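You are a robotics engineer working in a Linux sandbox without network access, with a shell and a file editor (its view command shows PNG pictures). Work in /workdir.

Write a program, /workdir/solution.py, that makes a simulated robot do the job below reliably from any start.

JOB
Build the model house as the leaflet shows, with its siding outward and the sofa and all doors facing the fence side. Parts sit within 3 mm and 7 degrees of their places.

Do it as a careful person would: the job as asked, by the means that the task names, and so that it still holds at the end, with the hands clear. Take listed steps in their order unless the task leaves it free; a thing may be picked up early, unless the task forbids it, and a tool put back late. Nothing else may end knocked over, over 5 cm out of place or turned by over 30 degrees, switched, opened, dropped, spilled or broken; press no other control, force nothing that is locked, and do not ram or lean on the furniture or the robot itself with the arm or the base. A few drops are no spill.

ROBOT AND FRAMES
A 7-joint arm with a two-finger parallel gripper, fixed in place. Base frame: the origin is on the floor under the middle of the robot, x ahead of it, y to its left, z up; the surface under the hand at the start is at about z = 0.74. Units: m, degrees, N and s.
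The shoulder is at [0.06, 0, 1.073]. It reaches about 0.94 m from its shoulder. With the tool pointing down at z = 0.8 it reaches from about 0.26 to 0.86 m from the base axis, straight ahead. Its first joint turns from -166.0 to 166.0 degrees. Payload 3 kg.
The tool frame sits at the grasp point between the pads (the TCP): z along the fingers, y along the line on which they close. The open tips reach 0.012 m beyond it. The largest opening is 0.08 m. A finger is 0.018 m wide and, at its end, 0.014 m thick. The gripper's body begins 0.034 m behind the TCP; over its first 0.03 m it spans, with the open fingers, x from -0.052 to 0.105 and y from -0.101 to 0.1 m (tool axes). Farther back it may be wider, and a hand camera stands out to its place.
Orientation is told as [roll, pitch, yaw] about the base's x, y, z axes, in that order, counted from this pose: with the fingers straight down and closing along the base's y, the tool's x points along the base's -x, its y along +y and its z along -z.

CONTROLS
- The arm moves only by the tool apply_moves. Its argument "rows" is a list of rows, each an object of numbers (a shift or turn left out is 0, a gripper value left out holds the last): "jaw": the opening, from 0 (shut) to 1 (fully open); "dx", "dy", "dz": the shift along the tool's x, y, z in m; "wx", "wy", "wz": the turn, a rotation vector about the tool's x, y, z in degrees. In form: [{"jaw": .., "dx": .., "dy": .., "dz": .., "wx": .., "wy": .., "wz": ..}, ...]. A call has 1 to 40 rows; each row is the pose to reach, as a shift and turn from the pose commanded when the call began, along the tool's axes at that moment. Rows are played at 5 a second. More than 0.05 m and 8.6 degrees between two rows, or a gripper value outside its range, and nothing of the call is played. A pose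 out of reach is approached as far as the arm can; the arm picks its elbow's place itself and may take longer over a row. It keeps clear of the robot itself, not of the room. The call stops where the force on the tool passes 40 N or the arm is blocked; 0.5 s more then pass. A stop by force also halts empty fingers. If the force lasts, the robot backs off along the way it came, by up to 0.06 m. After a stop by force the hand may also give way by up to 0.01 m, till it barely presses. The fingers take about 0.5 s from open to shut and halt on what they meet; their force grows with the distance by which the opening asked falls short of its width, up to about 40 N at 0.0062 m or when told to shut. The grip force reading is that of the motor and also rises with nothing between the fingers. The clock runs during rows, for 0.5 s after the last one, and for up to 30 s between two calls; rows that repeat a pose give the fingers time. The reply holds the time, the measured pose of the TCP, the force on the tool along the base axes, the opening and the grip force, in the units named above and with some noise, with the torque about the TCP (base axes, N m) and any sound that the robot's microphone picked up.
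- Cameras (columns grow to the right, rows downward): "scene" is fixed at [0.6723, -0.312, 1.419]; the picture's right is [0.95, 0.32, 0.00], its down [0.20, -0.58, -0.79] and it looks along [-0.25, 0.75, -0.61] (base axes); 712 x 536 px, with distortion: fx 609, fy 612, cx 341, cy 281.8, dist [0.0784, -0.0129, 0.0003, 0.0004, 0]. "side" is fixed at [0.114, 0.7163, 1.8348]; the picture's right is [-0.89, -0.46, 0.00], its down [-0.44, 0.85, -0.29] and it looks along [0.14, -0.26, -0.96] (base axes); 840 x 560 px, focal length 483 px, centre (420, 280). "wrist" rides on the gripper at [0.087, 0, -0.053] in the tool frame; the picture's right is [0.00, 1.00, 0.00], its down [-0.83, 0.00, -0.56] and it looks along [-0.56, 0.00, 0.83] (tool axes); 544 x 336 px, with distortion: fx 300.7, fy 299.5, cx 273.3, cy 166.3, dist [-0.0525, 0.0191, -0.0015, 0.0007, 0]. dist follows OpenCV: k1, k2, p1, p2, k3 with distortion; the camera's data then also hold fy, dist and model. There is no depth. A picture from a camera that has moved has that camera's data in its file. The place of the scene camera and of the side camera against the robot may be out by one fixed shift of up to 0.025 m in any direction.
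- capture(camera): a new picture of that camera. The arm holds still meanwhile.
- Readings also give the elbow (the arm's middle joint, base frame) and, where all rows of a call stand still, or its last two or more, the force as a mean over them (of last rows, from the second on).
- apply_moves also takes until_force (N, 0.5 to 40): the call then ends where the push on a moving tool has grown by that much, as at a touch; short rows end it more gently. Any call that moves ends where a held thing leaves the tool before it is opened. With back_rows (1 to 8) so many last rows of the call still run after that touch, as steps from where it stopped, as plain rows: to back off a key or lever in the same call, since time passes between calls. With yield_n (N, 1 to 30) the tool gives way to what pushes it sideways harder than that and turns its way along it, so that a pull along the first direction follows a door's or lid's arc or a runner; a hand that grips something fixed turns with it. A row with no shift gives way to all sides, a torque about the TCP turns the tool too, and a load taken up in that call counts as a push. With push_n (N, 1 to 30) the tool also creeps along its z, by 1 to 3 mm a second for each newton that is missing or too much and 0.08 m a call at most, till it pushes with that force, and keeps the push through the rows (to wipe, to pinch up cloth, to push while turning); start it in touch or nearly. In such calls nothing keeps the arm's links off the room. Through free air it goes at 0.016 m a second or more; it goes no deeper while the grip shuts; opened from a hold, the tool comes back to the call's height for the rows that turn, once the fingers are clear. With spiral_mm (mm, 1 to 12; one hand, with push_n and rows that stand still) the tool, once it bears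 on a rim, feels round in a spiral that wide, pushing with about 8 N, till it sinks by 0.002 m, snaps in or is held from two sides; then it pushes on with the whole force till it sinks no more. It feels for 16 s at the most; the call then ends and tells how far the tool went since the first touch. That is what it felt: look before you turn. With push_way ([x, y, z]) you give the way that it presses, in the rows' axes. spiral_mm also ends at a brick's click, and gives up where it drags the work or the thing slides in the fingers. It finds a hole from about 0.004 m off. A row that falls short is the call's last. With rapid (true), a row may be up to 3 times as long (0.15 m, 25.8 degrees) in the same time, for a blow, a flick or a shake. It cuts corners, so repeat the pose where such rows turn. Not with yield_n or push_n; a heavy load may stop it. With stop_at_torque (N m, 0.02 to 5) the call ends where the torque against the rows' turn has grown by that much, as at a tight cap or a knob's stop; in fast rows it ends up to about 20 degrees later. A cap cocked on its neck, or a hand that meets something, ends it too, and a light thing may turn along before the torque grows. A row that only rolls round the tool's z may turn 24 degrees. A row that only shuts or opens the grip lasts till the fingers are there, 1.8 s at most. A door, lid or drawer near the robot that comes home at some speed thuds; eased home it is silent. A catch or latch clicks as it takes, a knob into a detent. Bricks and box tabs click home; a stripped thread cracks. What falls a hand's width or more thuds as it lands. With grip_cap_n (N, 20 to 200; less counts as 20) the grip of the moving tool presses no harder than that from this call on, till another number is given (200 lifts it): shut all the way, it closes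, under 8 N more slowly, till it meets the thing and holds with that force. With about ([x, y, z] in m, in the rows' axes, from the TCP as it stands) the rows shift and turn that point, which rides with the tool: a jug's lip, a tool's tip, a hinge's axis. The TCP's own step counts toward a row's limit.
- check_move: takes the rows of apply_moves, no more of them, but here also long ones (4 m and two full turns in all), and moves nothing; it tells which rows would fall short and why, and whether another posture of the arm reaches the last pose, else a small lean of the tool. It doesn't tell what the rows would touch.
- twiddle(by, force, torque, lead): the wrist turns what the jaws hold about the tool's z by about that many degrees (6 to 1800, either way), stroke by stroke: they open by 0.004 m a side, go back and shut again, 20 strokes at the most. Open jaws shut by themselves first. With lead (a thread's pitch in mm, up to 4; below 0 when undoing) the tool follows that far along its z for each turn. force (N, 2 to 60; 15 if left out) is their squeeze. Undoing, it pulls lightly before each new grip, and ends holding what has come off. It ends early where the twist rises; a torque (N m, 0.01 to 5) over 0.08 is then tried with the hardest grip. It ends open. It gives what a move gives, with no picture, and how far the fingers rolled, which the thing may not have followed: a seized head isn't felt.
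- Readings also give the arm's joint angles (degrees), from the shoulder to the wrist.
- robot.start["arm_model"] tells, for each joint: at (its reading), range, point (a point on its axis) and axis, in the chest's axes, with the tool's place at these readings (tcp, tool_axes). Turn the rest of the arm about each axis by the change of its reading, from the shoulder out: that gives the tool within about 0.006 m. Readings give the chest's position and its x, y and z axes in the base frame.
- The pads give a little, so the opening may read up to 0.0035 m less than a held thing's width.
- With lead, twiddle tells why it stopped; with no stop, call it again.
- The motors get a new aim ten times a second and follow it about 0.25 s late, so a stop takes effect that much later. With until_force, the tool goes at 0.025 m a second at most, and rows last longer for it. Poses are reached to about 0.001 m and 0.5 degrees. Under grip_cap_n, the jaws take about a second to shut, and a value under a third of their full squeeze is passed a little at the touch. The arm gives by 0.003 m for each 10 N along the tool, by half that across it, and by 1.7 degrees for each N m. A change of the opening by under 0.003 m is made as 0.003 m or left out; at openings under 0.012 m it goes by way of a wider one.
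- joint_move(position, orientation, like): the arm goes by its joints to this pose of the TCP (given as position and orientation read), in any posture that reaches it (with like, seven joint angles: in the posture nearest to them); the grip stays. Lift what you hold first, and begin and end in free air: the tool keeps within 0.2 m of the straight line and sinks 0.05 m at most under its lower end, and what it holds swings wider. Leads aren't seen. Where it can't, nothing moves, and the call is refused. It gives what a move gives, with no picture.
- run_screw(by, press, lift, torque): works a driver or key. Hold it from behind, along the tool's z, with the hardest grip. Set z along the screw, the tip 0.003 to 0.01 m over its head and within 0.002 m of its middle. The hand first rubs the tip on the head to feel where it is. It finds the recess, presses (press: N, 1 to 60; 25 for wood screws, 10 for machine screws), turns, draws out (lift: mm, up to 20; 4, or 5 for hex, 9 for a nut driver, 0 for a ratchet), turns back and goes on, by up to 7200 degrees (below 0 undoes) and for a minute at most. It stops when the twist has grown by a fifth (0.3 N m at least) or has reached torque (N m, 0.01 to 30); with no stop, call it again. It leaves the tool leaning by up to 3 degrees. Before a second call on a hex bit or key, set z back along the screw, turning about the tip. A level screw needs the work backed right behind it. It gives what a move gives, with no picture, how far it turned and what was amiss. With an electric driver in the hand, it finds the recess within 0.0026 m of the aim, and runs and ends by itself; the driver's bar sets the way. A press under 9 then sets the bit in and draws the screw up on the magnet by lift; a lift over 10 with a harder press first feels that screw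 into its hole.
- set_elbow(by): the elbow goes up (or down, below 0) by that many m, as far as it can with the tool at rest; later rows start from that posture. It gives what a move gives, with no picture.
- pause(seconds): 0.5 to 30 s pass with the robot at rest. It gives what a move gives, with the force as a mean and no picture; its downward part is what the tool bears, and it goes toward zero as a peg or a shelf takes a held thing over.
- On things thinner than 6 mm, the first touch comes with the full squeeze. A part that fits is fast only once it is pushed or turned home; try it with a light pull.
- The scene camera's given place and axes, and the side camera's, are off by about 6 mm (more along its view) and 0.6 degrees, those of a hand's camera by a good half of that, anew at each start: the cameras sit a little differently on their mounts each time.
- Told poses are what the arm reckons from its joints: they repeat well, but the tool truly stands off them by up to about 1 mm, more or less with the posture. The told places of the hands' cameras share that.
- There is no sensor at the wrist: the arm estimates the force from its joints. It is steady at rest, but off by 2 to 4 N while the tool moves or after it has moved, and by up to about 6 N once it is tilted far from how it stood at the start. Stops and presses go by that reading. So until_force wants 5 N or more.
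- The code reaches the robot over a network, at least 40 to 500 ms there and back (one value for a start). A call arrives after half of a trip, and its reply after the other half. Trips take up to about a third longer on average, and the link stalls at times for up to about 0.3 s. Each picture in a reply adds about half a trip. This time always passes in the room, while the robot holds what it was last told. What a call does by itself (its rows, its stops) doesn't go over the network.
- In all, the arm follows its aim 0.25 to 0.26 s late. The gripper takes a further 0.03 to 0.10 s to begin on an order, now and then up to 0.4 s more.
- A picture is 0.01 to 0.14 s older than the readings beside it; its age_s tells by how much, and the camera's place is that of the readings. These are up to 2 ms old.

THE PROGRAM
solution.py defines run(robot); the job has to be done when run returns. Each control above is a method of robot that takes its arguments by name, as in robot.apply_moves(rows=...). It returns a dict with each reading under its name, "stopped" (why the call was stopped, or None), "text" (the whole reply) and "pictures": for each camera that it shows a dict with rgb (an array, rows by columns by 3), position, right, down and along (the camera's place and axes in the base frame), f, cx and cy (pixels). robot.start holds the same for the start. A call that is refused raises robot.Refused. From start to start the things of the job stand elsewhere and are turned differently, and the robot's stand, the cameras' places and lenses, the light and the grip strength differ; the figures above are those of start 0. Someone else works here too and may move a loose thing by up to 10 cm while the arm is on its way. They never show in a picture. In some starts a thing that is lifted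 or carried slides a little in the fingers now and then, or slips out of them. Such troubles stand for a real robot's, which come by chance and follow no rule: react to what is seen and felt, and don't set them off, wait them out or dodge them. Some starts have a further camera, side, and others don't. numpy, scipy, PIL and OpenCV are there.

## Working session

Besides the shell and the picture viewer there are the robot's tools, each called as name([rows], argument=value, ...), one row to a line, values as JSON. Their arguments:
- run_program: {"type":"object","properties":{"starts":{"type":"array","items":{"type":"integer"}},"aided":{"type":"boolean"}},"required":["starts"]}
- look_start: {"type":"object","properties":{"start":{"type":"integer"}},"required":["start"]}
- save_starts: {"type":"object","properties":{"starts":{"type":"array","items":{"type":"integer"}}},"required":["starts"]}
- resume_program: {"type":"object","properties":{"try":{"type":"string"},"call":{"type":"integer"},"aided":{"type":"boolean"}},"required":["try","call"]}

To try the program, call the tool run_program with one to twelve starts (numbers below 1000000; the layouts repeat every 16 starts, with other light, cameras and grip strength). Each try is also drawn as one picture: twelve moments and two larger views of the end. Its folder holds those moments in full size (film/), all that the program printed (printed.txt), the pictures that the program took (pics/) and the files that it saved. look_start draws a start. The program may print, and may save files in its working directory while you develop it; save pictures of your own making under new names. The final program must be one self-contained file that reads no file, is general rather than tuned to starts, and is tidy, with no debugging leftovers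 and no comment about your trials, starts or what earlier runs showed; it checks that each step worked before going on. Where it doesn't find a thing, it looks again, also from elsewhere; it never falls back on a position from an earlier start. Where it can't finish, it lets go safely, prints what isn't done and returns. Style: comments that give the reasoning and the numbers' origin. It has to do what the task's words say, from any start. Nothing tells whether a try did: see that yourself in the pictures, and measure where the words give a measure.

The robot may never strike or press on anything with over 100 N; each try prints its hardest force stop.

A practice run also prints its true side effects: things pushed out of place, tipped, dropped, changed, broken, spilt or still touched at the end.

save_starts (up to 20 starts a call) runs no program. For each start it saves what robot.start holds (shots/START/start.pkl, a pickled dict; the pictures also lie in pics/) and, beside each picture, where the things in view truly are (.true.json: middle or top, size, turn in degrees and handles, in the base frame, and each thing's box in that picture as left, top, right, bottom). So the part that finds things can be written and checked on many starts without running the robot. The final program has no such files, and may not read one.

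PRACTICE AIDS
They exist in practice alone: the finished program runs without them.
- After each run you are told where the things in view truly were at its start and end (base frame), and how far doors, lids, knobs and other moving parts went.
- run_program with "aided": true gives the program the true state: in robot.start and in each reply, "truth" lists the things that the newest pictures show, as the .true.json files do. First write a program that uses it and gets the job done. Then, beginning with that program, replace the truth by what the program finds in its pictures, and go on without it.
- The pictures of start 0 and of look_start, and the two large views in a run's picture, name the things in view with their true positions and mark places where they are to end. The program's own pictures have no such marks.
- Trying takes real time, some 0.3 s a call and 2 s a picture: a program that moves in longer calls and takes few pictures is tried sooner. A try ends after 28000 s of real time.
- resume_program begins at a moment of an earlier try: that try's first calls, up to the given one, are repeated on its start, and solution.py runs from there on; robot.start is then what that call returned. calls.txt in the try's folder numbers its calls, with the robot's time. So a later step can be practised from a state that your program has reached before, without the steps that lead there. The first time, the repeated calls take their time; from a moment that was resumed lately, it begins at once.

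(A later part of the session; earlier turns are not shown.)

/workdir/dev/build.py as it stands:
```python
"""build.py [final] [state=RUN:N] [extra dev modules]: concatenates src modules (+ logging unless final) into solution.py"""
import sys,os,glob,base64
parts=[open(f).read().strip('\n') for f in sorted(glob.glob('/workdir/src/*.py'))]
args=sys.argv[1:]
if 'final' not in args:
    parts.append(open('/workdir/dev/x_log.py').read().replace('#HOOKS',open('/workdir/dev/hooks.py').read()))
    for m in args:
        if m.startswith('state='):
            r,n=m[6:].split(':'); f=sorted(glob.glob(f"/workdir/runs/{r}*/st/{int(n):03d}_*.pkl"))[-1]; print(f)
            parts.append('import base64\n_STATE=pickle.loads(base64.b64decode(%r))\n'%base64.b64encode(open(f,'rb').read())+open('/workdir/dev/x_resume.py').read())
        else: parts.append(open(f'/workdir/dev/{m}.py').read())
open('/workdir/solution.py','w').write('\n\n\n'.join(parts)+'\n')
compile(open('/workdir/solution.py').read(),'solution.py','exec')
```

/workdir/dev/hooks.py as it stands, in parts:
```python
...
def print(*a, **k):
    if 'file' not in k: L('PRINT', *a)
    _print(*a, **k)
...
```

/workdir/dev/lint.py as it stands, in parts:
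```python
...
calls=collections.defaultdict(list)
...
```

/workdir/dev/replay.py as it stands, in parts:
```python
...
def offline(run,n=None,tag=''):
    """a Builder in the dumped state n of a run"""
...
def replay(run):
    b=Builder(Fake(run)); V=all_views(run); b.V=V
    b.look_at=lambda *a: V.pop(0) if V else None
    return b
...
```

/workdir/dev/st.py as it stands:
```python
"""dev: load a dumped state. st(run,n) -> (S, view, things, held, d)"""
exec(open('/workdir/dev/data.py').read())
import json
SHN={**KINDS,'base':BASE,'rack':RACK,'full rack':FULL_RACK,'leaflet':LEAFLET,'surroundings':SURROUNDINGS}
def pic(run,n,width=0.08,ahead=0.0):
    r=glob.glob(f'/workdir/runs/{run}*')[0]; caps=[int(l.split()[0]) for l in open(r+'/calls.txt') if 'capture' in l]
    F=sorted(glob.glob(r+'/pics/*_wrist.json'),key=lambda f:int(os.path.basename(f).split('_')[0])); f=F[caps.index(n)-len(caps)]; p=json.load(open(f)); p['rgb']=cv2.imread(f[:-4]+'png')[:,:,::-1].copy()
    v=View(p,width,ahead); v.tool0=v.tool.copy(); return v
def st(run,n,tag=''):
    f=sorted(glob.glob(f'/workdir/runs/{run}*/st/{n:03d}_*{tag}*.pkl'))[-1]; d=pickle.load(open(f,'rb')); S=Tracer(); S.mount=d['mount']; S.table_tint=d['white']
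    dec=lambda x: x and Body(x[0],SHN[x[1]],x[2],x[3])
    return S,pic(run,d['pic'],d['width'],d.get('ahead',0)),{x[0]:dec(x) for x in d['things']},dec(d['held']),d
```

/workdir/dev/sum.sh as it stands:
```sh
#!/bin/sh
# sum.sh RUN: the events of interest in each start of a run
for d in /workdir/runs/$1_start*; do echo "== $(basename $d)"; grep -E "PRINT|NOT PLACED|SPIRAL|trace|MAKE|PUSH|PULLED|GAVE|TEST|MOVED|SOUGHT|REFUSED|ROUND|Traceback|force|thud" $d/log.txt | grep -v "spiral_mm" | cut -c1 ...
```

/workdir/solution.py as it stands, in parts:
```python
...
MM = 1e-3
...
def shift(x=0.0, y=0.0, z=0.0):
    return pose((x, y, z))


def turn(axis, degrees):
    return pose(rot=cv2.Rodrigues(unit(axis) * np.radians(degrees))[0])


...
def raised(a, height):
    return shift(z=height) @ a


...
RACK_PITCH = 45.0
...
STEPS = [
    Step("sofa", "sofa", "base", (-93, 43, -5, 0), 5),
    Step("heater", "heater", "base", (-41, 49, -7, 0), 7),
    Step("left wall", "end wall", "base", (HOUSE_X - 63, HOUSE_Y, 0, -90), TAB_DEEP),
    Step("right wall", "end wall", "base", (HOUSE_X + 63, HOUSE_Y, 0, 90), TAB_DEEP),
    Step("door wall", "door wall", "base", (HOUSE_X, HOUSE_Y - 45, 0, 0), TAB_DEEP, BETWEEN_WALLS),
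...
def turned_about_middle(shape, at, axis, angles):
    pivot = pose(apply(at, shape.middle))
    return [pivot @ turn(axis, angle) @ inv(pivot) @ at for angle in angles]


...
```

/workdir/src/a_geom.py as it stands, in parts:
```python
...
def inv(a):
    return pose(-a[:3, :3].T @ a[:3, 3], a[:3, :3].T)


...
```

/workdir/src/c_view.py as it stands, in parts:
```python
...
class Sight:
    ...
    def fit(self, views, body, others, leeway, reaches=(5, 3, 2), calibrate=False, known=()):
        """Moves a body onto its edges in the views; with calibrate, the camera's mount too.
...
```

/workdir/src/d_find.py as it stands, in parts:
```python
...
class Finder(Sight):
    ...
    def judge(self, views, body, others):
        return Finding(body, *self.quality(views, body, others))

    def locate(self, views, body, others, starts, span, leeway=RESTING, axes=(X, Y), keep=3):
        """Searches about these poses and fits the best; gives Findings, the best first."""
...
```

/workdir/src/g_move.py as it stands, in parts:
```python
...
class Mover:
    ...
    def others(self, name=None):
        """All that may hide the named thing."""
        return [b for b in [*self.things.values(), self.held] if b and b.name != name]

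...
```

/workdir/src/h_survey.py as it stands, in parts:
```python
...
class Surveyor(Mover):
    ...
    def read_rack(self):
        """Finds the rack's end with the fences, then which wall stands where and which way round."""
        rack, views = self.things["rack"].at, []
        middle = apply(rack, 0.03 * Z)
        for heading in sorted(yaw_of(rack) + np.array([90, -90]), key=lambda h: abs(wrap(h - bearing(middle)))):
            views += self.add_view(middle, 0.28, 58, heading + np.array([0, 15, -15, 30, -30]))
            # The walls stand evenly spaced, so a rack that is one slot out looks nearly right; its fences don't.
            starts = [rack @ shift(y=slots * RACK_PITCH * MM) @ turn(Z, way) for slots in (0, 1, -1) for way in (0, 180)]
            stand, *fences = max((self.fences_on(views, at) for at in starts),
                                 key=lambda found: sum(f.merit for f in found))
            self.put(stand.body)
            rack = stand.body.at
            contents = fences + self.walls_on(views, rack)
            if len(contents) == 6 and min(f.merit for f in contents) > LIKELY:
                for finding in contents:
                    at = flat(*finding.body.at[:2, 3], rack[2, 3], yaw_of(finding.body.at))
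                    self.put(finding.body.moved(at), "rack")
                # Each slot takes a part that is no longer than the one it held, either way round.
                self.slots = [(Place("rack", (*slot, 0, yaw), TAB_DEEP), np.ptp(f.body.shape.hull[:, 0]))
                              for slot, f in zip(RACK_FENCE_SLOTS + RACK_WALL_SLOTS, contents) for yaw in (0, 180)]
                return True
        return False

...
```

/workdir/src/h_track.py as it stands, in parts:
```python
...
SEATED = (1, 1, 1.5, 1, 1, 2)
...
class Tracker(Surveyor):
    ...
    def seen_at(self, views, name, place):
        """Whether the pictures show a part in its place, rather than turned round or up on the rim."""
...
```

```bash
cd /workdir; cat src/h_track.py; cat src/e_arm.py
```

```text
# ---------------------------------------------------------------- keeping track

# Leeways for a fit, in mm along and degrees about the axes of the base frame or, in hand, of the tool.
LEVEL = (3, 3, 0.5, 0.1, 0.1, 1)
PLAY = (0.5, 0.5, 0.1, 0.1, 0.1, 0.4)
IN_RACK = (2, 2, 0.3, 0.7, 0.7, 1)
IN_HAND = (0.7, 0.15, 0.3, 0.3, 0.8, 0.3)
SLIPPED = (0.4, 0.15, 0.6, 0.3, 1, 0.3)
SEATED = (1, 1, 1.5, 1, 1, 2)
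MOVED = 0.13   # the job says by up to 10 cm


def levelled(part):
    """A part's pose, turned about its middle onto the side that is nearest to the bottom."""
    axes, middle = part.at[:3, :3].T, pose(apply(part.at, part.shape.middle))
    up = max([*axes, *-axes], key=lambda axis: axis[2])
    return middle @ turn(np.cross(up, Z), np.degrees(np.arccos(min(up[2], 1)))) @ inv(middle) @ part.at


class Tracker(Surveyor):
    """Measures the things again as the work goes on, and finds those that have strayed."""

    def __init__(self, robot):
        super().__init__(robot)
        self.used = {"base": "base", "rack": "rack"}   # the thing that each step has chosen, by name
        self.just_found = None   # a thing that was seen from all sides a moment ago
        self.failed = []         # the tool's poses where a grasp didn't work

    def spot(self, place):
        """The level frame of a Place."""
        return (self.things[self.used[place.carrier]] if place.carrier else self.top).at @ place.at

    def goal(self, place):
        return self.spot(place) @ place.rest

    def sits(self, part, place):
        """Within the job's 3 mm and 7 degrees, and with no corner left up on a rim (5 mm at least)."""
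        goal, shape = self.goal(place), part.shape
        off = misplacement(shape, part.at, goal)
        moves = (apply(off, [shape.middle, *shape.hull]) - [shape.middle, *shape.hull]) @ goal[:3, :3].T
        return np.linalg.norm(moves[0]) < 3 * MM and apart(off, np.eye(4))[1] < 7 and np.abs(moves[:, 2]).max() < 3 * MM

    def stand_under(self, name):
        return self.stand_under(self.carriers[name]) if self.carriers[name] else name

    def stand_of(self, part, choice=grasps_of):
        return Stand(part, self.room(part.name), self.carriers[part.name] == "rack", choice, self.failed)

    def lose(self, name):
        self.lost[name] = self.things.pop(name)

    def look_round(self, point, distance, dip):
        views = [self.look_at(point, distance, dip, bearing(point) + aside + np.array([0, 25, -25]))
                 for aside in (-80, 0, 80, 160)]
        # Where there is no room to look from any side, a look from where the hand is has to do.
        return [view for view in views if view] or [self.arm.look()]

    def see_stand(self, views, name):
        """Measures the base or the rack anew. Where it has been moved, the hand goes to look for it."""
        def on_it(body):
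            return not body.held and self.stand_under(body.name) == name

        old, others = self.standing(self.things[name]), self.others(name)
        found = self.sight.judge(views, self.sight.fit(views, old, others, LEVEL)[0], others)
        if found.edges < 0.75:   # a nudge of 5 mm is already more than a fit can follow
            near = turned_about_middle(old.shape, old.at, Z, (-4, 0, 4))
            nudged = self.sight.locate(views, old, others, near, 0.02, LEVEL, keep=1)[0]
            found = nudged if nudged.merit > SURE and nudged.edges > found.edges + 0.15 else found
        if found.merit > LIKELY or found.edges > 0.6 or not self.sight.shows(views, old, others):
            return self.follow(found.body)
        # Close over the house, the little of the base that shows lies in shadow; the parts on it tell more.
        riders = (self.sight.judge(views, b, self.others(b.name)) for b in others if on_it(b))
        if name == self.just_found or any(rider.edges > 0.6 for rider in riders):
            return None
        views = self.look_round(apply(old.at, old.shape.middle), 0.42, 72)
        others = [b for b in others if not on_it(b)]
        starts = turned_about_middle(old.shape, old.at, Z, range(-60, 61, 3))
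        self.follow(self.standing(self.sight.locate(views, old, others, starts, MOVED)[0].body))
        body, _ = self.sight.fit(views, self.things[name], self.others(name), LEVEL)
        if self.sight.judge(views, body, self.others(name)).merit < LIKELY:
            self.follow(old)
            raise Trouble(f"the {name} wasn't found")
        self.just_found = name
        return self.follow(body)

    def see_carrier(self, views, name):
        """Measures what stands on the table under the named thing, then that thing itself."""
        self.see_stand(views, self.stand_under(name))
        if self.carriers[name]:
            self.follow(self.sight.fit(views, self.things[name], self.others(name), PLAY, (3, 2))[0])

    def see_part(self, views, name):
        """A Finding of a part about where it was."""
        part = self.things[name]
        if self.carriers[name]:   # a fence has play along a wall's slot, and nearly fits one picket further on
            near = [part.at @ shift(x * MM) for x in (0, -10, 10)]
            return self.sight.locate(views, part, self.others(name), near, 5 * MM, IN_RACK)[0]
        near = turned_about_middle(part.shape, part.at, Z, (-8, -4, 0, 4, 8) if part.shape.period else [0])
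        return self.sight.locate(views, part, self.others(name), near, 8 * MM)[0]

    def see_held(self, view, blocked):
        """Measures how the part sits in the fingers.

        The picture tells little along the line of sight, but a part's weight or a push
        can only slide it up or down the pads, and turn it. That is rare, so it has to be
        plain in the picture; a little less so once the part has been blocked on its way.
        """
        held, others = self.held, self.others(self.held.name)
        up = unit(self.arm.at[2, :3] * [1, 0, 1])
        _, points, pixels, normals = self.sight.outline(view, held, others)

        def slid_by(height):
            starts = [pose(height * up) @ turn(Y, angle) @ held.at for angle in range(-12, 13, 3)]
            return self.sight.locate([view], held, others, starts, 4 * MM, SLIPPED, (up, 0.1 * np.cross(Y, up)), 1)[0]

        def plain(found):
            if held.shape in WALLS.values():   # seen edge on it hardly seems to move, but its edges are sharp
                return found.support > 1.3 * stayed.support + 10
            move = self.sight.in_camera(view, found.body) @ inv(self.sight.in_camera(view, held))
            # Close up, rounded edges are 2 or 3 pixels off their model anyway.
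            moved = np.abs(dot(view.pixels(apply(move, points))[0] - pixels, normals)) > 4
            return moved.sum() > 0.15 * len(moved) and found.support > (1.3 if blocked else 2) * stayed.support + 10

        stayed = self.sight.judge([view], self.sight.fit([view], held, others, IN_HAND, (4, 2))[0], others)
        slid = filter(plain, map(slid_by, (-7 * MM, 0, 7 * MM)))
        self.held = max([stayed, *slid], key=lambda found: found.support).body

    def side_view(self, name, tool):
        """A picture across the hand camera's view at a grasp, where thin parts stand edge on."""
        part = self.things[name]
        middle, distance = apply(part.at, part.shape.middle), 0.17 + part.shape.radius

        def hidden(heading):
            eye = (aimed(middle, heading, 52, distance) @ TOLD_MOUNT)[:3, 3]
            return cast(eye, middle[None], self.others(name))[0][0] < 0.95

        view = self.look_at(middle, distance, 52, sorted(yaw_of(tool) + np.array([90, -90, 50, -50]), key=hidden))
        return [view] if view else []

    def open_to(self, views, name):
        """Whether a built part can be judged. One under a floor or a roof is hidden, and also held down."""
        part, others = self.things[name], self.others(name)
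        top = apply(part.at, [part.shape.high * Z])
        return cast(top[0] + Z, top, others)[0][0] == 1 and self.sight.shows(views, part, others)

    def seen_at(self, views, name, place):
        """Whether the pictures show a part in its place, rather than turned round or up on the rim."""
        part = self.things[name]
        starts = [*turned_about_middle(part.shape, part.at, Z, (180, 0)), raised(part.at, place.entry)]
        for axis, long in zip(part.at[:3, :2].T, (part.shape.high - part.shape.low)[1::-1]):
            tilt = min(10, np.degrees(place.entry / long))
            starts += turned_about_middle(part.shape, raised(part.at, place.entry / 2), axis, (-tilt, tilt))
        backward, *found = [self.sight.locate(views, part, self.others(name), [start], 5 * MM, SEATED, keep=1)[0]
                            for start in starts]
        # It was felt to go in, and its front was seen before, which settles a near tie.
        best = max(found + [backward] * (part.shape.period == 360),
                   key=lambda f: f.merit + LEAD / 2 * self.sits(f.body, place))
        return best.merit > 0.9 * LIKELY and self.sits(best.body, place)

    def find_again(self, name, home):
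        """Looks for a lost part: round where it was last, then all over the table."""
        old = self.lost[name]

        def trace(views, centre, span, hints):
            ground = Ground([*self.others(), self.top], centre, span, self.table)
            hints = [*hints, *(self.goal(place) for place in [home] + [slot for slot, _ in self.slots])]
            return self.sight.trace(views, old, self.others(), ground, hints, max(home.entry, TAB_DEEP * MM))

        for aside in (None, 0, 30):
            if aside is None:
                centre, span = np.r_[apply(old.at, old.shape.middle)[:2], self.table + 0.03], 0.2
                views = self.look_round(centre, 0.33, 68)
            else:
                centre, span = self.top.at[:3, 3], 0.7
                self.scan(aside)
                views, self.views = self.views + self.look_round(self.things["base"].at[:3, 3], 0.36, 68), []
            for stand in ("base", "rack"):
                self.see_stand(views, stand)
            found = trace(views, centre, span, [old.at])
            middle = apply(found.body.at, old.shape.middle)
            views = self.look_round(middle, 0.17 + old.shape.radius, 58) if found.merit > 0.5 * LIKELY else []
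            found = trace(views, middle, old.shape.radius + 0.03, [found.body.at]) if views else found
            if views and found.merit > LIKELY:
                del self.lost[name]
                self.just_found = name
                if any(self.sits(found.body, slot) for slot, _ in self.slots):
                    return self.put(found.body, "rack")
                return self.put(found.body if self.sits(found.body, home) else self.settled(found.body))
        raise Trouble(f"the {name} wasn't found")

    def floors_under(self, points, name):
        """The height of whatever is at these spots, but for the named thing."""
        eye, ends = points.mean(0) + 100 * Z, points * [1, 1, 0]   # so far up that its sight lines are upright
        return eye[2] * (1 - cast(eye, ends, [*self.others(name), self.top])[0])

    def settled(self, part):
        """A part that seems to lie level on something is taken to do so exactly: nothing here is under 4 mm thick."""
        level = levelled(part)
        corners = apply(level, part.shape.hull)
        gap = min(corners[:, 2].min() - self.floors_under(corners, part.name), key=abs)
        return part.moved(raised(level, -gap)) if abs(gap) < 3.5 * MM and apart(level, part.at)[1] < 3 else part
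# ---------------------------------------------------------------- the arm

DOWN = pose(rot=np.diag([-1.0, 1.0, -1.0]))   # the tool at orientation [0, 0, 0]
# From the arm model: the shoulder, the two long links with their elbow offset,
# and the way from the TCP back and aside to the wrist's middle joint.
SHOULDER = np.array([0.06, 0.0, 1.073])
UPPER_ARM, FOREARM, ELBOW_ASIDE, WRIST_BACK, WRIST_ASIDE = 0.316, 0.384, 0.0825, 0.207, 0.088
# The elbow is straight at 27 degrees; 40 keeps 5 mm of reach in hand.
JOINT_RANGES = np.array([(-164, 164), (-99, 99), (-164, 164), (40, 174),
                         (-164, 164), (-33, 179), (-209, 119)], float)


def dot(a, b):
    return (a * b).sum(-1, keepdims=True)


def signed_angle(a, b, axis):
    return np.degrees(np.arctan2(dot(np.cross(a, b), axis), dot(a, b)))


def reach_for(tools):
    """For one pose or many: the joint angles with the elbow straight up, the wrist and its hinge."""
    along = tools[..., :3, 2]
    flange = tools[..., :3, 3] - WRIST_BACK * along - SHOULDER
    upper, fore = np.hypot(UPPER_ARM, ELBOW_ASIDE), np.hypot(FOREARM, ELBOW_ASIDE)
    lead1, lead2 = np.arctan2(ELBOW_ASIDE, UPPER_ARM), np.arctan2(ELBOW_ASIDE, FOREARM)
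    forearm = unit(flange * [1, 1, 0])
    # The wrist's offset lies in the plane of forearm and tool, which depends on it in turn.
    for _ in range(5):
        aside = unit(forearm - dot(forearm, along) * along)
        aside *= np.sign(dot(aside * [1, 1, 0], flange))
        wrist = flange - WRIST_ASIDE * aside
        span, out = np.sqrt(dot(wrist, wrist)), unit(wrist * [1, 1, 0])
        bend = np.arccos(np.clip((span ** 2 - upper ** 2 - fore ** 2) / (2 * upper * fore), -1, 1)) + lead1 + lead2
        lift = np.arccos(np.clip((span ** 2 + upper ** 2 - fore ** 2) / (2 * span * upper), -1, 1))
        lean = np.arccos(wrist[..., 2:] / span) - lift - lead1
        forearm = np.sin(lean + bend) * out + np.cos(lean + bend) * Z
    hinge = np.cross(aside, along)
    angles = [signed_angle(X, out, Z), np.degrees(lean), 0 * lean, np.degrees(bend),
              signed_angle(np.cross(Z, out), hinge, forearm), signed_angle(forearm, along, hinge),
              wrap(signed_angle(-aside, tools[..., :3, 0], along) + 45) - 45]
    return np.concatenate(angles, -1), wrist + SHOULDER, hinge


def joint_room(angles):
    """How many degrees the tightest joint has left."""
    return np.minimum(angles - JOINT_RANGES[:, 0], JOINT_RANGES[:, 1] - angles).min(-1)


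def bearing(point):
    return np.degrees(np.arctan2(point[1] - SHOULDER[1], point[0] - SHOULDER[0]))


def stance(tool):
    """The tool's twist and lean (two angles) against the arm's own direction.

    The twist is counted so that it never runs through the last joint's stop.
    """
    rot = turn(Z, -bearing(tool[:3, 3])) @ tool @ DOWN
    roll = reach_for(tool)[0][6]
    twist = wrap(np.degrees(np.arctan2(rot[1, 0] - rot[0, 1], rot[0, 0] + rot[1, 1])) + roll) - roll
    return np.r_[twist, np.degrees(step_of(rot @ turn(Z, -twist))[3:5])]


def with_stance(point, angles):
    lean = from_step(np.radians([0, 0, 0, angles[1], angles[2], 0]))
    return pose(point) @ turn(Z, bearing(point)) @ lean @ turn(Z, angles[0]) @ DOWN


def swing(a, b):
    """Poses on the way from a to b: straight, but bent round the robot where it is near."""
    near = min(0.30, *(np.linalg.norm((t[:3, 3] - SHOULDER)[:2]) for t in (a, b)))
    first, last = stance(a), stance(b)
    count = int(max(apart(a, b)[0] / 0.025, np.abs(last - first).max() / 10)) + 1
    out = [a]
    for share in np.arange(1, count + 1) / count:
        point = (1 - share) * a[:3, 3] + share * b[:3, 3] - SHOULDER
        point[:2] *= max(1, near / np.linalg.norm(point[:2]))
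        out.append(with_stance(point + SHOULDER, first + share * (last - first)))
    return out


def between(a, b, share):
    return a @ from_step(share * step_of(inv(a) @ b))


class Trouble(Exception):
    """A step went wrong; the next try starts from what is seen then."""


class Arm:
    """Moves the tool through poses, and keeps the last readings.

    Rows count from the commanded pose, which is never told. It is reckoned as the aim,
    with a Kalman filter that learns from the readings in free air.
    """
    ROW_SHIFT, ROW_TURN = 0.045, 8.0   # just under the limits for a row
    # The joints stick, so the tool stops about this far from its aim (m and radians).
    SCATTER = np.diag([0.4 * MM] * 3 + [np.radians(0.2)] * 3) ** 2

    def __init__(self, robot):
        self.robot, self.skew, self.gripping = robot, np.eye(4), False
        self.note(robot.start)
        self.aim, self.doubt = self.at, self.SCATTER
        # The camera's told place agrees with the readings in height, unless it is off along its view.
        first = View(robot.start["pictures"]["wrist"])
        self.told_ahead = (first.tool - self.at)[2, 3] / first.told[2, 2]

    def note(self, reply):
        rot = Rotation.from_euler("xyz", reply["orientation"], degrees=True).as_matrix()
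        self.at = self.skew @ pose(reply["position"], rot) @ DOWN
        self.width, self.joints = reply["grip_width"], np.array(reply["joint angles"])
        self.stopped = reply["stopped"]

    def play(self, poses, opening=None, **options):
        """One call; tells whether the tool got to the last pose."""
        start = self.aim
        steps = [step_of(inv(start) @ p) for p in poses]
        rows = [dict(zip(("dx", "dy", "dz", "wx", "wy", "wz"), map(float, np.r_[s[:3], np.degrees(s[3:])])))
                for s in steps]
        for row in rows if opening is not None else ():
            row["jaw"] = float(np.clip(opening / FULL_OPENING, 0, 1))
        try:
            self.note(self.robot.apply_moves(rows=rows, **options))
        except self.robot.Refused as refusal:
            raise Trouble(f"a move was refused ({refusal})") from refusal
        there = not self.stopped and apart(self.at, poses[-1])[0] < 6 * MM
        if self.stopped and "row's line" in self.stopped:
            line = [between(a, b, share) for a, b in zip([start, *poses], poses) for share in np.linspace(0, 1, 21)]
            self.aim = min(line, key=lambda p: np.linalg.norm((p - self.at)[:3, 3]))
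        else:
            self.aim = poses[-1] if there else self.at
        carry = carry_over(pose((start - self.aim)[:3, 3]))
        self.doubt = carry @ self.doubt @ carry.T + self.SCATTER * ([0.05] * 3 + [0.002] * 3 if there else 0.5)
        if self.gripping and (self.width < 2 * MM or "left the tool" in (self.stopped or "")):
            self.gripping = False
            raise Trouble("it slipped out of the fingers")
        return there

    def learn(self):
        """Corrects the aim by a reading in free air."""
        gain = self.doubt @ np.linalg.inv(self.doubt + self.SCATTER)
        error = gain @ np.r_[(self.at - self.aim)[:3, 3], step_of(self.at @ inv(self.aim))[3:]]
        self.aim = pose(self.aim[:3, 3] + error[:3], (from_step(error) @ self.aim)[:3, :3])
        self.doubt = self.doubt - gain @ self.doubt

    def go(self, path, opening=None, row=ROW_SHIFT, **options):
        """Follows a list of poses, starting and ending gently; tells whether it got there."""
        path = [self.aim, *path]
        sizes = [apart(a, b) for a, b in zip(path, path[1:])]
        marks = np.cumsum([0] + [max(d / row, angle / self.ROW_TURN, 1e-6) for d, angle in sizes])
        ease = np.ones(int(marks[-1]) + 3 if marks[-1] > 1 else 1)
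        if len(ease) > 4:
            ease[[1, -2]] = 0.7
        if len(ease) > 2:
            ease[[0, -1]] = 0.35
        poses = []
        for mark in np.cumsum(ease) / ease.sum() * marks[-1]:
            k = min(np.searchsorted(marks, mark), len(sizes)) - 1
            poses.append(between(path[k], path[k + 1], (mark - marks[k]) / (marks[k + 1] - marks[k])))
        while poses:
            # Rotation vectors count from the call's first pose, so a call turns by less than half a turn.
            count = next((i for i, p in enumerate(poses[:40]) if apart(self.aim, p)[1] > 170), 40)
            if not self.play(poses[:count], opening, **options):
                return False
            poses = poses[count:]
        if not options:
            self.learn()
        return True

    def grip(self, opening, **options):
        self.gripping = False
        self.play([self.aim], opening, **options)

    def feel_down(self, push, width):
        """Presses straight down and feels round in a spiral for the way in."""
        self.play([self.aim] * 3, push_n=push, spiral_mm=width / MM, push_way=(-self.aim[2, :3]).tolist())
        self.aim = self.at

    def raise_elbow(self):
        """Over many moves the elbow creeps aside, where it could meet the leaflet or a joint's stop."""
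        if abs(self.joints[2]) > 45:
            self.note(self.robot.set_elbow(by=0.2))
            self.doubt = self.doubt + self.SCATTER
            self.learn()

    def jump(self, tool):
        """Goes by the joints, into the posture with the elbow up; tells whether it could."""
        angles = Rotation.from_matrix((tool @ DOWN)[:3, :3]).as_euler("xyz", degrees=True)
        try:
            self.note(self.robot.joint_move(position=tool[:3, 3].tolist(), orientation=angles.tolist(),
                                            like=reach_for(tool)[0].tolist()))
        except self.robot.Refused:
            return False
        self.aim, self.doubt = self.at, self.SCATTER
        return not self.stopped

    def look(self):
        """A picture. Its told place and the readings differ by a nearly steady shift of about 1 mm;
        the readings are brought into the pictures' frame."""
        view = View(self.robot.capture(camera="wrist")["pictures"]["wrist"], self.width, self.told_ahead)
        change = pose(0.4 * (view.tool - self.at)[:3, 3])
        self.skew, self.at, self.aim = change @ self.skew, change @ self.at, change @ self.aim
        return view


def aimed(target, heading, dip, distance):
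    """The tool pose whose camera looks at a point, along a heading and this far below level."""
    own_dip = np.degrees(np.arcsin(TOLD_MOUNT[2, 2]))
    tool = turn(Z, heading) @ turn(Y, dip - own_dip) @ DOWN
    return pose(target - apply(tool @ TOLD_MOUNT, distance * Z)) @ tool
```

```bash
cd /workdir; PYTHONPATH=. python - <<'EOF'
from dev.ed import *
sub('src/h_survey.py','starts = [rack @ shift(y=slots * RACK_PITCH * MM) @ turn(Z, way) for slots in (0, 1, -1) for way in (0, 180)]','starts = [rack @ shift(y=k * RACK_PITCH * MM) @ turn(Z, way) for k in (0, 1, -1) for way in (0, 180)]')
EOF
python dev/build.py final && cp solution.py bak/final_041.py; python dev/lint.py | tail; python dev/build.py
```

```text
unused []
```

run_program(starts=[267,268,269,270,271,272], aided=true)

```text
start 267: the program ran to its end; ended at 971 s after 371 calls; force stops 0; side effects: none; picture: runs/041_start267/film.png
truly, at the start (base frame, m): garden base middle [0.559, 0.143, 0.75], turned -84.0 degrees; end wall middle [0.539, 0.456, 0.789], turned -75.0 degrees; end wall middle [0.583, 0.467, 0.789], turned -75.0 degrees; window wall middle [0.627, 0.479, 0.785], turned -75.0 degrees; door wall middle [0.496, 0.444, 0.785], turned -75.0 degrees; fence panel middle [0.681, 0.54, 0.768], turned -75.0 degrees; fence panel middle [0.704, 0.453, 0.768], turned -75.0 degrees; model sofa middle [0.39, 0.18, 0.753], turned -38.0 degrees; model water heater middle [0.384, 0.055, 0.763], turned 114.0 degrees; attic floor middle [0.714, -0.352, 0.753], turned 47.0 degrees; house roof middle [0.532, -0.172, 0.768], turned -100.0 degrees; chimney middle [0.736, -0.173, 0.761], turned -156.0 degrees; model garage middle [0.391, -0.247, 0.762], turned 74.0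 degrees; garage roof middle [0.525, -0.361, 0.748], turned -94.0 degrees; model pool middle [0.416, -0.149, 0.75], turned 111.0 degrees; model doghouse middle [0.814, -0.142, 0.755], turned -100.0 degrees
truly, at the end (base frame, m): garden base middle [0.559, 0.143, 0.75], turned -84.0 degrees; end wall middle [0.581, 0.284, 0.791], turned -175.0 degrees; end wall middle [0.593, 0.158, 0.791], turned 6.0 degrees; window wall middle [0.631, 0.225, 0.787], turned 95.0 degrees; door wall middle [0.542, 0.217, 0.787], turned -85.0 degrees; fence panel middle [0.46, 0.256, 0.77], turned 95.0 degrees; fence panel middle [0.469, 0.162, 0.77], turned -85.0 degrees; model sofa middle [0.593, 0.239, 0.768], turned -84.0 degrees; model water heater middle [0.603, 0.188, 0.776], turned 124.0 degrees; attic floor middle [0.588, 0.221, 0.835], turned 95.0 degrees; house roof middle [0.588, 0.221, 0.858], turned -84.0 degrees; chimney middle [0.593, 0.17, 0.877], turned -174.0 degrees; model garage middle [0.608, 0.108, 0.777], turned -85.0 degrees; garage roof middle [0.608, 0.108, 0.8], turned -85.0 degrees; model pool middle [0.623, 0.024, 0.765], turned -151.0 degrees; model doghouse middle [0.527, 0.015, 0.77], turned -85.0 degrees
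The house is built.

start 268: the program ran to its end; ended at 1238 s after 472 calls; force stops 0; side effects: none; picture: runs/041_start268/film.png
truly, at the start (base frame, m): garden base middle [0.272, 0.536, 0.75], turned -47.0 degrees; end wall middle [-0.035, 0.734, 0.789], turned -64.0 degrees; end wall middle [0.006, 0.754, 0.789], turned -64.0 degrees; window wall middle [0.046, 0.774, 0.785], turned -64.0 degrees; door wall middle [-0.075, 0.714, 0.785], turned -64.0 degrees; fence panel middle [0.087, 0.845, 0.768], turned -64.0 degrees; fence panel middle [0.127, 0.764, 0.768], turned -64.0 degrees; model sofa middle [-0.094, 0.603, 0.753], turned 61.0 degrees; model water heater middle [0.377, 0.081, 0.763], turned 117.0 degrees; attic floor middle [0.534, 0.359, 0.753], turned -44.0 degrees; house roof middle [0.392, 0.225, 0.768], turned -150.0 degrees; chimney middle [0.269, 0.316, 0.761], turned -137.0 degrees; model garage middle [0.621, 0.107, 0.762], turned 58.0 degrees; garage roof middle [0.464, 0.098, 0.748], turned -106.0 degrees; model pool middle [0.11, 0.458, 0.75], turned -147.0 degrees; model doghouse middle [0.618, 0.415, 0.755], turned 129.0 degrees
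truly, at the end (base frame, m): garden base middle [0.27, 0.53, 0.75], turned -47.0 degrees; end wall middle [0.201, 0.654, 0.791], turned -136.0 degrees; end wall middle [0.288, 0.562, 0.791], turned 43.0 degrees; window wall middle [0.277, 0.639, 0.787], turned 133.0 degrees; door wall middle [0.212, 0.578, 0.787], turned -47.0 degrees; fence panel middle [0.123, 0.558, 0.77], turned 133.0 degrees; fence panel middle [0.188, 0.489, 0.77], turned -47.0 degrees; model sofa middle [0.238, 0.626, 0.768], turned -47.0 degrees; model water heater middle [0.278, 0.593, 0.776], turned 171.0 degrees; attic floor middle [0.244, 0.609, 0.835], turned 133.0 degrees; house roof middle [0.244, 0.609, 0.858], turned -46.0 degrees; chimney middle [0.28, 0.571, 0.877], turned -137.0 degrees; model garage middle [0.331, 0.532, 0.777], turned -47.0 degrees; garage roof middle [0.331, 0.532, 0.8], turned -47.0 degrees; model pool middle [0.393, 0.475, 0.765], turned -116.0 degrees; model doghouse middle [0.323, 0.408, 0.77], turned -47.0 degrees
window wall: it doesn't seem to sit right
attic floor: it isn't where it was
attic floor: it slipped out of the fingers
The house is built.

start 269: the program ran to its end; ended at 995 s after 389 calls; force stops 0; side effects: none; picture: runs/041_start269/film.png
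truly, at the start (base frame, m): garden base middle [0.305, 0.425, 0.75], turned -45.0 degrees; end wall middle [0.101, 0.659, 0.789], turned -19.0 degrees; end wall middle [0.116, 0.702, 0.789], turned -19.0 degrees; window wall middle [0.131, 0.744, 0.785], turned -19.0 degrees; door wall middle [0.086, 0.617, 0.785], turned -19.0 degrees; fence panel middle [0.111, 0.823, 0.768], turned -19.0 degrees; fence panel middle [0.196, 0.793, 0.768], turned -19.0 degrees; model sofa middle [0.118, 0.315, 0.753], turned -15.0 degrees; model water heater middle [0.145, 0.376, 0.763], turned 62.0 degrees; attic floor middle [0.6, 0.28, 0.753], turned -37.0 degrees; house roof middle [0.456, 0.2, 0.768], turned -50.0 degrees; chimney middle [0.208, 0.275, 0.761], turned 46.0 degrees; model garage middle [0.291, 0.181, 0.762], turned 33.0 degrees; garage roof middle [0.602, 0.011, 0.748], turned -37.0 degrees; model pool middle [0.042, 0.496, 0.75], turned 165.0 degrees; model doghouse middle [0.49, 0.481, 0.755], turned 31.0 degrees
truly, at the end (base frame, m): garden base middle [0.305, 0.425, 0.75], turned -45.0 degrees; end wall middle [0.23, 0.547, 0.791], turned -135.0 degrees; end wall middle [0.321, 0.459, 0.791], turned 46.0 degrees; window wall middle [0.307, 0.535, 0.787], turned 135.0 degrees; door wall middle [0.244, 0.471, 0.787], turned -45.0 degrees; fence panel middle [0.156, 0.448, 0.77], turned -44.0 degrees; fence panel middle [0.223, 0.382, 0.77], turned -44.0 degrees; model sofa middle [0.268, 0.521, 0.768], turned -44.0 degrees; model water heater middle [0.31, 0.488, 0.776], turned 63.0 degrees; attic floor middle [0.275, 0.503, 0.835], turned 135.0 degrees; house roof middle [0.275, 0.502, 0.858], turned -45.0 degrees; chimney middle [0.312, 0.466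, 0.877], turned 45.0 degrees; model garage middle [0.365, 0.43, 0.777], turned -44.0 degrees; garage roof middle [0.365, 0.429, 0.8], turned 136.0 degrees; model pool middle [0.429, 0.375, 0.765], turned -168.0 degrees; model doghouse middle [0.361, 0.306, 0.77], turned -45.0 degrees
window wall: it doesn't seem to sit right
The house is built.

start 270: the program ran to its end; ended at 1119 s after 399 calls; force stops 0; side effects: none; picture: runs/041_start270/film.png
truly, at the start (base frame, m): garden base middle [0.522, 0.267, 0.75], turned -89.0 degrees; end wall middle [0.468, 0.633, 0.789], turned -108.0 degrees; end wall middle [0.511, 0.619, 0.789], turned -108.0 degrees; window wall middle [0.554, 0.605, 0.785], turned -108.0 degrees; door wall middle [0.425, 0.646, 0.785], turned -108.0 degrees; fence panel middle [0.632, 0.628, 0.768], turned -108.0 degrees; fence panel middle [0.605, 0.542, 0.768], turned -108.0 degrees; model sofa middle [0.358, 0.424, 0.753], turned 64.0 degrees; model water heater middle [0.352, 0.255, 0.763], turned -70.0 degrees; attic floor middle [0.55, 0.005, 0.753], turned -90.0 degrees; house roof middle [0.423, -0.007, 0.768], turned -89.0 degrees; chimney middle [0.284, 0.442, 0.761], turned 169.0 degrees; model garage middle [0.636, -0.194, 0.762], turned 58.0 degrees; garage roof middle [0.388, -0.175, 0.748], turned -107.0 degrees; model pool middle [0.268, 0.233, 0.75], turned -22.0 degrees; model doghouse middle [0.73, -0.062, 0.755], turned -73.0 degrees
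truly, at the end (base frame, m): garden base middle [0.517, 0.266, 0.75], turned -89.0 degrees; end wall middle [0.55, 0.405, 0.791], turned -179.0 degrees; end wall middle [0.552, 0.279, 0.791], turned 1.0 degrees; window wall middle [0.596, 0.343, 0.787], turned 91.0 degrees; door wall middle [0.506, 0.341, 0.787], turned -89.0 degrees; fence panel middle [0.427, 0.386, 0.77], turned -89.0 degrees; fence panel middle [0.429, 0.292, 0.77], turned -89.0 degrees; model sofa middle [0.559, 0.36, 0.768], turned -89.0 degrees; model water heater middle [0.565, 0.308, 0.776], turned -81.0 degrees; attic floor middle [0.551, 0.341, 0.835], turned -89.0 degrees; house roof middle [0.551, 0.341, 0.858], turned -89.0 degrees; chimney middle [0.551, 0.289, 0.877], turned 91.0 degrees; model garage middle [0.564, 0.227, 0.777], turned -89.0 degrees; garage roof middle [0.564, 0.227, 0.8], turned -89.0 degrees; model pool middle [0.572, 0.143, 0.765], turned -136.0 degrees; model doghouse middle [0.474, 0.141, 0.77], turned -89.0 degrees
The house is built.

start 271: the program ran to its end; ended at 890 s after 366 calls; force stops 0; side effects: none; picture: runs/041_start271/film.png
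truly, at the start (base frame, m): garden base middle [0.345, 0.455, 0.75], turned -49.0 degrees; end wall middle [0.08, 0.618, 0.789], turned -33.0 degrees; end wall middle [0.105, 0.655, 0.789], turned -33.0 degrees; window wall middle [0.129, 0.693, 0.785], turned -33.0 degrees; door wall middle [0.055, 0.58, 0.785], turned -33.0 degrees; fence panel middle [0.129, 0.774, 0.768], turned -33.0 degrees; fence panel middle [0.204, 0.725, 0.768], turned -33.0 degrees; model sofa middle [0.065, 0.465, 0.753], turned -66.0 degrees; model water heater middle [0.177, 0.365, 0.763], turned -69.0 degrees; attic floor middle [0.561, 0.279, 0.753], turned -48.0 degrees; house roof middle [0.466, 0.19, 0.768], turned -47.0 degrees; chimney middle [0.234, 0.254, 0.761], turned 36.0 degrees; model garage middle [0.749, 0.337, 0.762], turned -125.0 degrees; garage roof middle [0.541, 0.053, 0.748], turned 37.0 degrees; model pool middle [0.411, 0.081, 0.75], turned 129.0 degrees; model doghouse middle [0.566, 0.113, 0.755], turned -129.0 degrees
truly, at the end (base frame, m): garden base middle [0.345, 0.455, 0.75], turned -49.0 degrees; end wall middle [0.281, 0.583, 0.791], turned -139.0 degrees; end wall middle [0.364, 0.487, 0.791], turned 41.0 degrees; window wall middle [0.356, 0.564, 0.787], turned 131.0 degrees; door wall middle [0.288, 0.505, 0.787], turned -49.0 degrees; fence panel middle [0.199, 0.489, 0.77], turned -49.0 degrees; fence panel middle [0.261, 0.418, 0.77], turned -49.0 degrees; model sofa middle [0.317, 0.554, 0.768], turned -49.0 degrees; model water heater middle [0.355, 0.518, 0.776], turned -74.0 degrees; attic floor middle [0.322, 0.535, 0.835], turned -49.0 degrees; house roof middle [0.322, 0.535, 0.858], turned -49.0 degrees; chimney middle [0.356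, 0.496, 0.877], turned 41.0 degrees; model garage middle [0.406, 0.454, 0.777], turned -49.0 degrees; garage roof middle [0.406, 0.454, 0.8], turned 131.0 degrees; model pool middle [0.466, 0.395, 0.765], turned -136.0 degrees; model doghouse middle [0.392, 0.333, 0.77], turned -49.0 degrees
The house is built.

start 272: the program ran to its end; ended at 948 s after 385 calls; force stops 0; side effects: none; picture: runs/041_start272/film.png
truly, at the start (base frame, m): garden base middle [0.279, 0.522, 0.75], turned -49.0 degrees; end wall middle [-0.067, 0.662, 0.789], turned -48.0 degrees; end wall middle [-0.033, 0.692, 0.789], turned -48.0 degrees; window wall middle [0.0, 0.722, 0.785], turned -48.0 degrees; door wall middle [-0.1, 0.631, 0.785], turned -48.0 degrees; fence panel middle [0.02, 0.801, 0.768], turned -48.0 degrees; fence panel middle [0.081, 0.734, 0.768], turned -48.0 degrees; model sofa middle [0.013, 0.53, 0.753], turned -120.0 degrees; model water heater middle [0.213, 0.342, 0.763], turned 147.0 degrees; attic floor middle [0.787, 0.31, 0.753], turned -36.0 degrees; house roof middle [0.48, 0.347, 0.768], turned -44.0 degrees; chimney middle [0.367, 0.303, 0.761], turned 49.0 degrees; model garage middle [0.623, 0.244, 0.762], turned -53.0 degrees; garage roof middle [0.625, 0.429, 0.748], turned -157.0 degrees; model pool middle [0.163, 0.398, 0.75], turned 86.0 degrees; model doghouse middle [0.423, 0.262, 0.755], turned -95.0 degrees
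truly, at the end (base frame, m): garden base middle [0.279, 0.519, 0.75], turned -49.0 degrees; end wall middle [0.215, 0.646, 0.791], turned -139.0 degrees; end wall middle [0.298, 0.551, 0.791], turned 41.0 degrees; window wall middle [0.29, 0.629, 0.787], turned 131.0 degrees; door wall middle [0.223, 0.57, 0.787], turned -49.0 degrees; fence panel middle [0.133, 0.554, 0.77], turned -48.0 degrees; fence panel middle [0.195, 0.483, 0.77], turned -49.0 degrees; model sofa middle [0.251, 0.618, 0.768], turned -49.0 degrees; model water heater middle [0.289, 0.582, 0.776], turned 146.0 degrees; attic floor middle [0.257, 0.599, 0.835], turned 131.0 degrees; house roof middle [0.257, 0.599, 0.858], turned -49.0 degrees; chimney middle [0.291, 0.56, 0.877], turned 41.0 degrees; model garage middle [0.34, 0.519, 0.777], turned -49.0 degrees; garage roof middle [0.34, 0.519, 0.8], turned -49.0 degrees; model pool middle [0.4, 0.46, 0.765], turned 128.0 degrees; model doghouse middle [0.328, 0.396, 0.77], turned -49.0 degrees
The house is built.
```

```bash
cd /workdir; sh dev/sum.sh 041 150
```

```text
== 041_start267
[356 922s cpu273]   SPIRAL [ 0.1 -0.6 -6.9] -2.9 -0.1 6.3 -0.3 -0.2 -0.1
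[371 970s cpu298] PRINT The house is built.
== 041_start268
[64 180s cpu78]   SPIRAL [-2.2 -6.  -5.5] 5.7 -2.9 5.5 0.1 -0.1 -1.1
[168 395s cpu114]   NOT PLACED wall 4 e0.74 p0.82 v2 back-0.68 3.5 -0.5 0.0 -0.4 -0.0 -0.3 vs truth [-2.2  2.3 -1. ] yaw 0.1 tilt 0
[168 395s cpu114] PRINT window wall: it doesn't seem to sit right
[176 410s cpu138]   trace wall 4 e0.84 p0.83 [0.276 0.64  0.786] up [0. 0. 1.] vs truth [-0.4  0.2 -1.1] yaw 0.2 tilt 0
[185 453s cpu160]   trace wall 4 e0.87 p0.82 [0.276 0.64  0.786] up [0. 0. 1.] vs truth [-0.4  0.3 -0.7] yaw 0.2 tilt 0
[229 617s cpu217] PRINT attic floor: it isn't where it was
[237 632s cpu236]   trace attic floor e0.79 p0.77 [0.529 0.287 0.752] up [-0.  0.  1.] vs truth [-0.4 -1.  -1.1] yaw 0.1 tilt 0
[246 670s cpu257]   trace attic floor e0.77 p0.77 [0.53  0.287 0.752] up [-0.  0.  1.] vs truth [-0.2 -0.9 -0.6] yaw 0.0 tilt 0
[258 713s cpu258]   call apply_moves {} stopped: stopped in row 8: the held thing left the tool; the commanded pose is now the measured one ['heard: t
[258 713s cpu258] PRINT attic floor: it slipped out of the fingers
[266 726s cpu283]   trace attic floor e0.78 p0.86 [0.427 0.408 0.766] up [ 0.19 -0.03  0.98] vs truth [ 0.4 -0.8 -0.5] yaw 0.5 tilt 11
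[275 768s cpu298]   trace attic floor e0.79 p0.80 [0.427 0.408 0.767] up [ 0.19 -0.03  0.98] vs truth [ 0.4 -0.7 -0.5] yaw 0.5 tilt 11
[472 1238s cpu434] PRINT The house is built.
== 041_start269
[147 352s cpu110]   NOT PLACED wall 4 e0.76 p0.82 v2 back-0.71 -7.0 0.4 -0.1 0.2 -0.2 -0.0 vs truth [ 4.4 -5.5 -0.5] yaw 0.5 tilt 0
[147 352s cpu110] PRINT window wall: it doesn't seem to sit right
[155 368s cpu129]   trace wall 4 e0.81 p0.82 [0.305 0.534 0.787] up [-0. -0.  1.] vs truth [-0.6 -0.6 -0.1] yaw 0.5 tilt 0
[164 405s cpu151]   trace wall 4 e0.80 p0.80 [0.305 0.534 0.787] up [-0.  0.  1.] vs truth [-0.9 -0.4 -0.1] yaw 0.5 tilt 0
[389 995s cpu342] PRINT The house is built.
== 041_start270
[54 179s cpu75]   SPIRAL [ 0.  -0.2 -4.9] 0.0 -0.2 4.9 -0.0 -0.3 0.0
[182 506s cpu114]   SPIRAL [-4.7 -0.8 -5.9] 0.7 4.7 5.9 0.2 0.2 0.9
[399 1119s cpu283] PRINT The house is built.
== 041_start271
[366 890s cpu302] PRINT The house is built.
== 041_start272
[48 150s cpu72]   see_held e0.48 p0.53 0.3 0.0 -5.0 -0.0 12.0 0.0 MOVED vs truth [0.4 0.4 4. ] yaw -0.0 tilt 0
[52 156s cpu73]   see_held e0.60 p0.47 0.4 -0.0 3.6 -0.0 -9.2 0.0 MOVED vs truth [0.9 0.9 0.4] yaw -0.4 tilt 12
[57 171s cpu74]   SPIRAL [ 1.  -1.9 -4.1] -0.3 2.1 4.1 -0.3 1.0 -0.1
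[185 447s cpu118]   SPIRAL [-0.1  0.4 -5.2] -0.4 -0.2 5.2 0.3 -0.0 0.1
[293 700s cpu184]   SPIRAL [ 0.2 -0.2 -5. ] 0.3 -0.0 5.0 -0.6 0.2 -0.3
[385 948s cpu299] PRINT The house is built.
```

```bash
cd /workdir; cat > /tmp/t2.py <<'EOF'
exec(open('/workdir/dev/replay.py').read())
for run,n in (('041_start268',168),('041_start269',147),('040_start265',244),('038_start249',168)):
    b=offline(run,n,'placed')
    caps=[int(l.split()[0]) for l in open(f'/workdir/runs/{run}/calls.txt') if 'capture' in l and int(l.split()[0])<=n][-2:]
    V=[pic(run,caps[0],0.016,b.d['ahead']),pic(run,caps[1],0.08,b.d['ahead'])]
    name='wall 4'; part=b.things[name]; O=b.others(name)
    f=b.sight.locate(V,part,O,[part.at],5*MM,SEATED,keep=1)[0]
    g=b.sight.judge(V,b.sight.fit(V,part,O,SEATED,(4,2))[0],O)
    h=b.sight.judge(V,part,O)
    for x in (f,g,h): print(run,'e%.2f p%.2f m%.2f'%(x.edges,x.paint,x.merit),np.round((inv(part.at)@x.body.at)[:3,3]/MM,1))
EOF
python /tmp/t2.py
```

```text
041_start268 e0.74 p0.82 m1.56 [ 3.5 -0.5  0. ]
041_start268 e0.80 p0.79 m1.59 [ 0.5 -0.4  0. ]
041_start268 e0.78 p0.79 m1.57 [0. 0. 0.]
041_start269 e0.76 p0.82 m1.57 [-7.   0.4 -0.1]
041_start269 e0.82 p0.81 m1.62 [ 0.2 -1.1  0.2]
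041_start269 e0.78 p0.79 m1.57 [0. 0. 0.]
040_start265 e0.86 p0.40 m1.25 [ 5.1  0.1 -0.1]
040_start265 e0.89 p0.38 m1.27 [ 0.3  0.3 -0.1]
040_start265 e0.76 p0.39 m1.15 [0. 0. 0.]
038_start249 e0.76 p0.37 m1.13 [-3.5 -0.3  0.9]
038_start249 e0.82 p0.38 m1.20 [-0.  -0.3  0.9]
038_start249 e0.70 p0.38 m1.08 [0. 0. 0.]
```

```bash
cd /workdir; PYTHONPATH=. python - <<'EOF'
from dev.ed import *
f='src/h_track.py'
sub(f,'''        part = self.things[name]
        starts = [*turned_about_middle(part.shape, part.at, Z, (180, 0)), raised(part.at, place.entry)]''','''        part, others = self.things[name], self.others(name)
        starts = [*turned_about_middle(part.shape, part.at, Z, (180, 0)), raised(part.at, place.entry)]''')
sub(f,'''        backward, *found = [self.sight.locate(views, part, self.others(name), [start], 5 * MM, SEATED, keep=1)[0]
                            for start in starts]
''','''        backward, *found = [self.sight.locate(views, part, others, [start], 5 * MM, SEATED, keep=1)[0]
                            for start in starts]
        # A wall between two others shows no ends, so the search may wander along it; a plain fit stays.
        found.append(self.sight.judge(views, self.sight.fit(views, part, others, SEATED, (4, 2))[0], others))
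''')
EOF
cat > /tmp/t3.py <<'EOF'
exec(open('/workdir/dev/replay.py').read())
for run,n,name,k in (('041_start268',168,'wall 4',5),('041_start269',147,'wall 4',5),('040_start265',244,'wall 4',5),('038_start249',168,'wall 4',5),('038_start248',295,'doghouse',11)):
    b=offline(run,n,'placed')
    caps=[int(l.split()[0]) for l in open(f'/workdir/runs/{run}/calls.txt') if 'capture' in l and int(l.split()[0])<=n][-2:]
    V=[pic(run,caps[0],0.016 if k==5 else 0.04,b.d['ahead']),pic(run,caps[1],0.08,b.d['ahead'])]
    print(run,name,b.seen_at(V,name,STEPS[k].place))
EOF
python /tmp/t3.py; python dev/build.py final && cp solution.py bak/final_042.py; python dev/lint.py | tail; python dev/build.py
```

```text
041_start268 wall 4 True
041_start269 wall 4 True
040_start265 wall 4 True
038_start249 wall 4 True
038_start248 doghouse False
unused []
```

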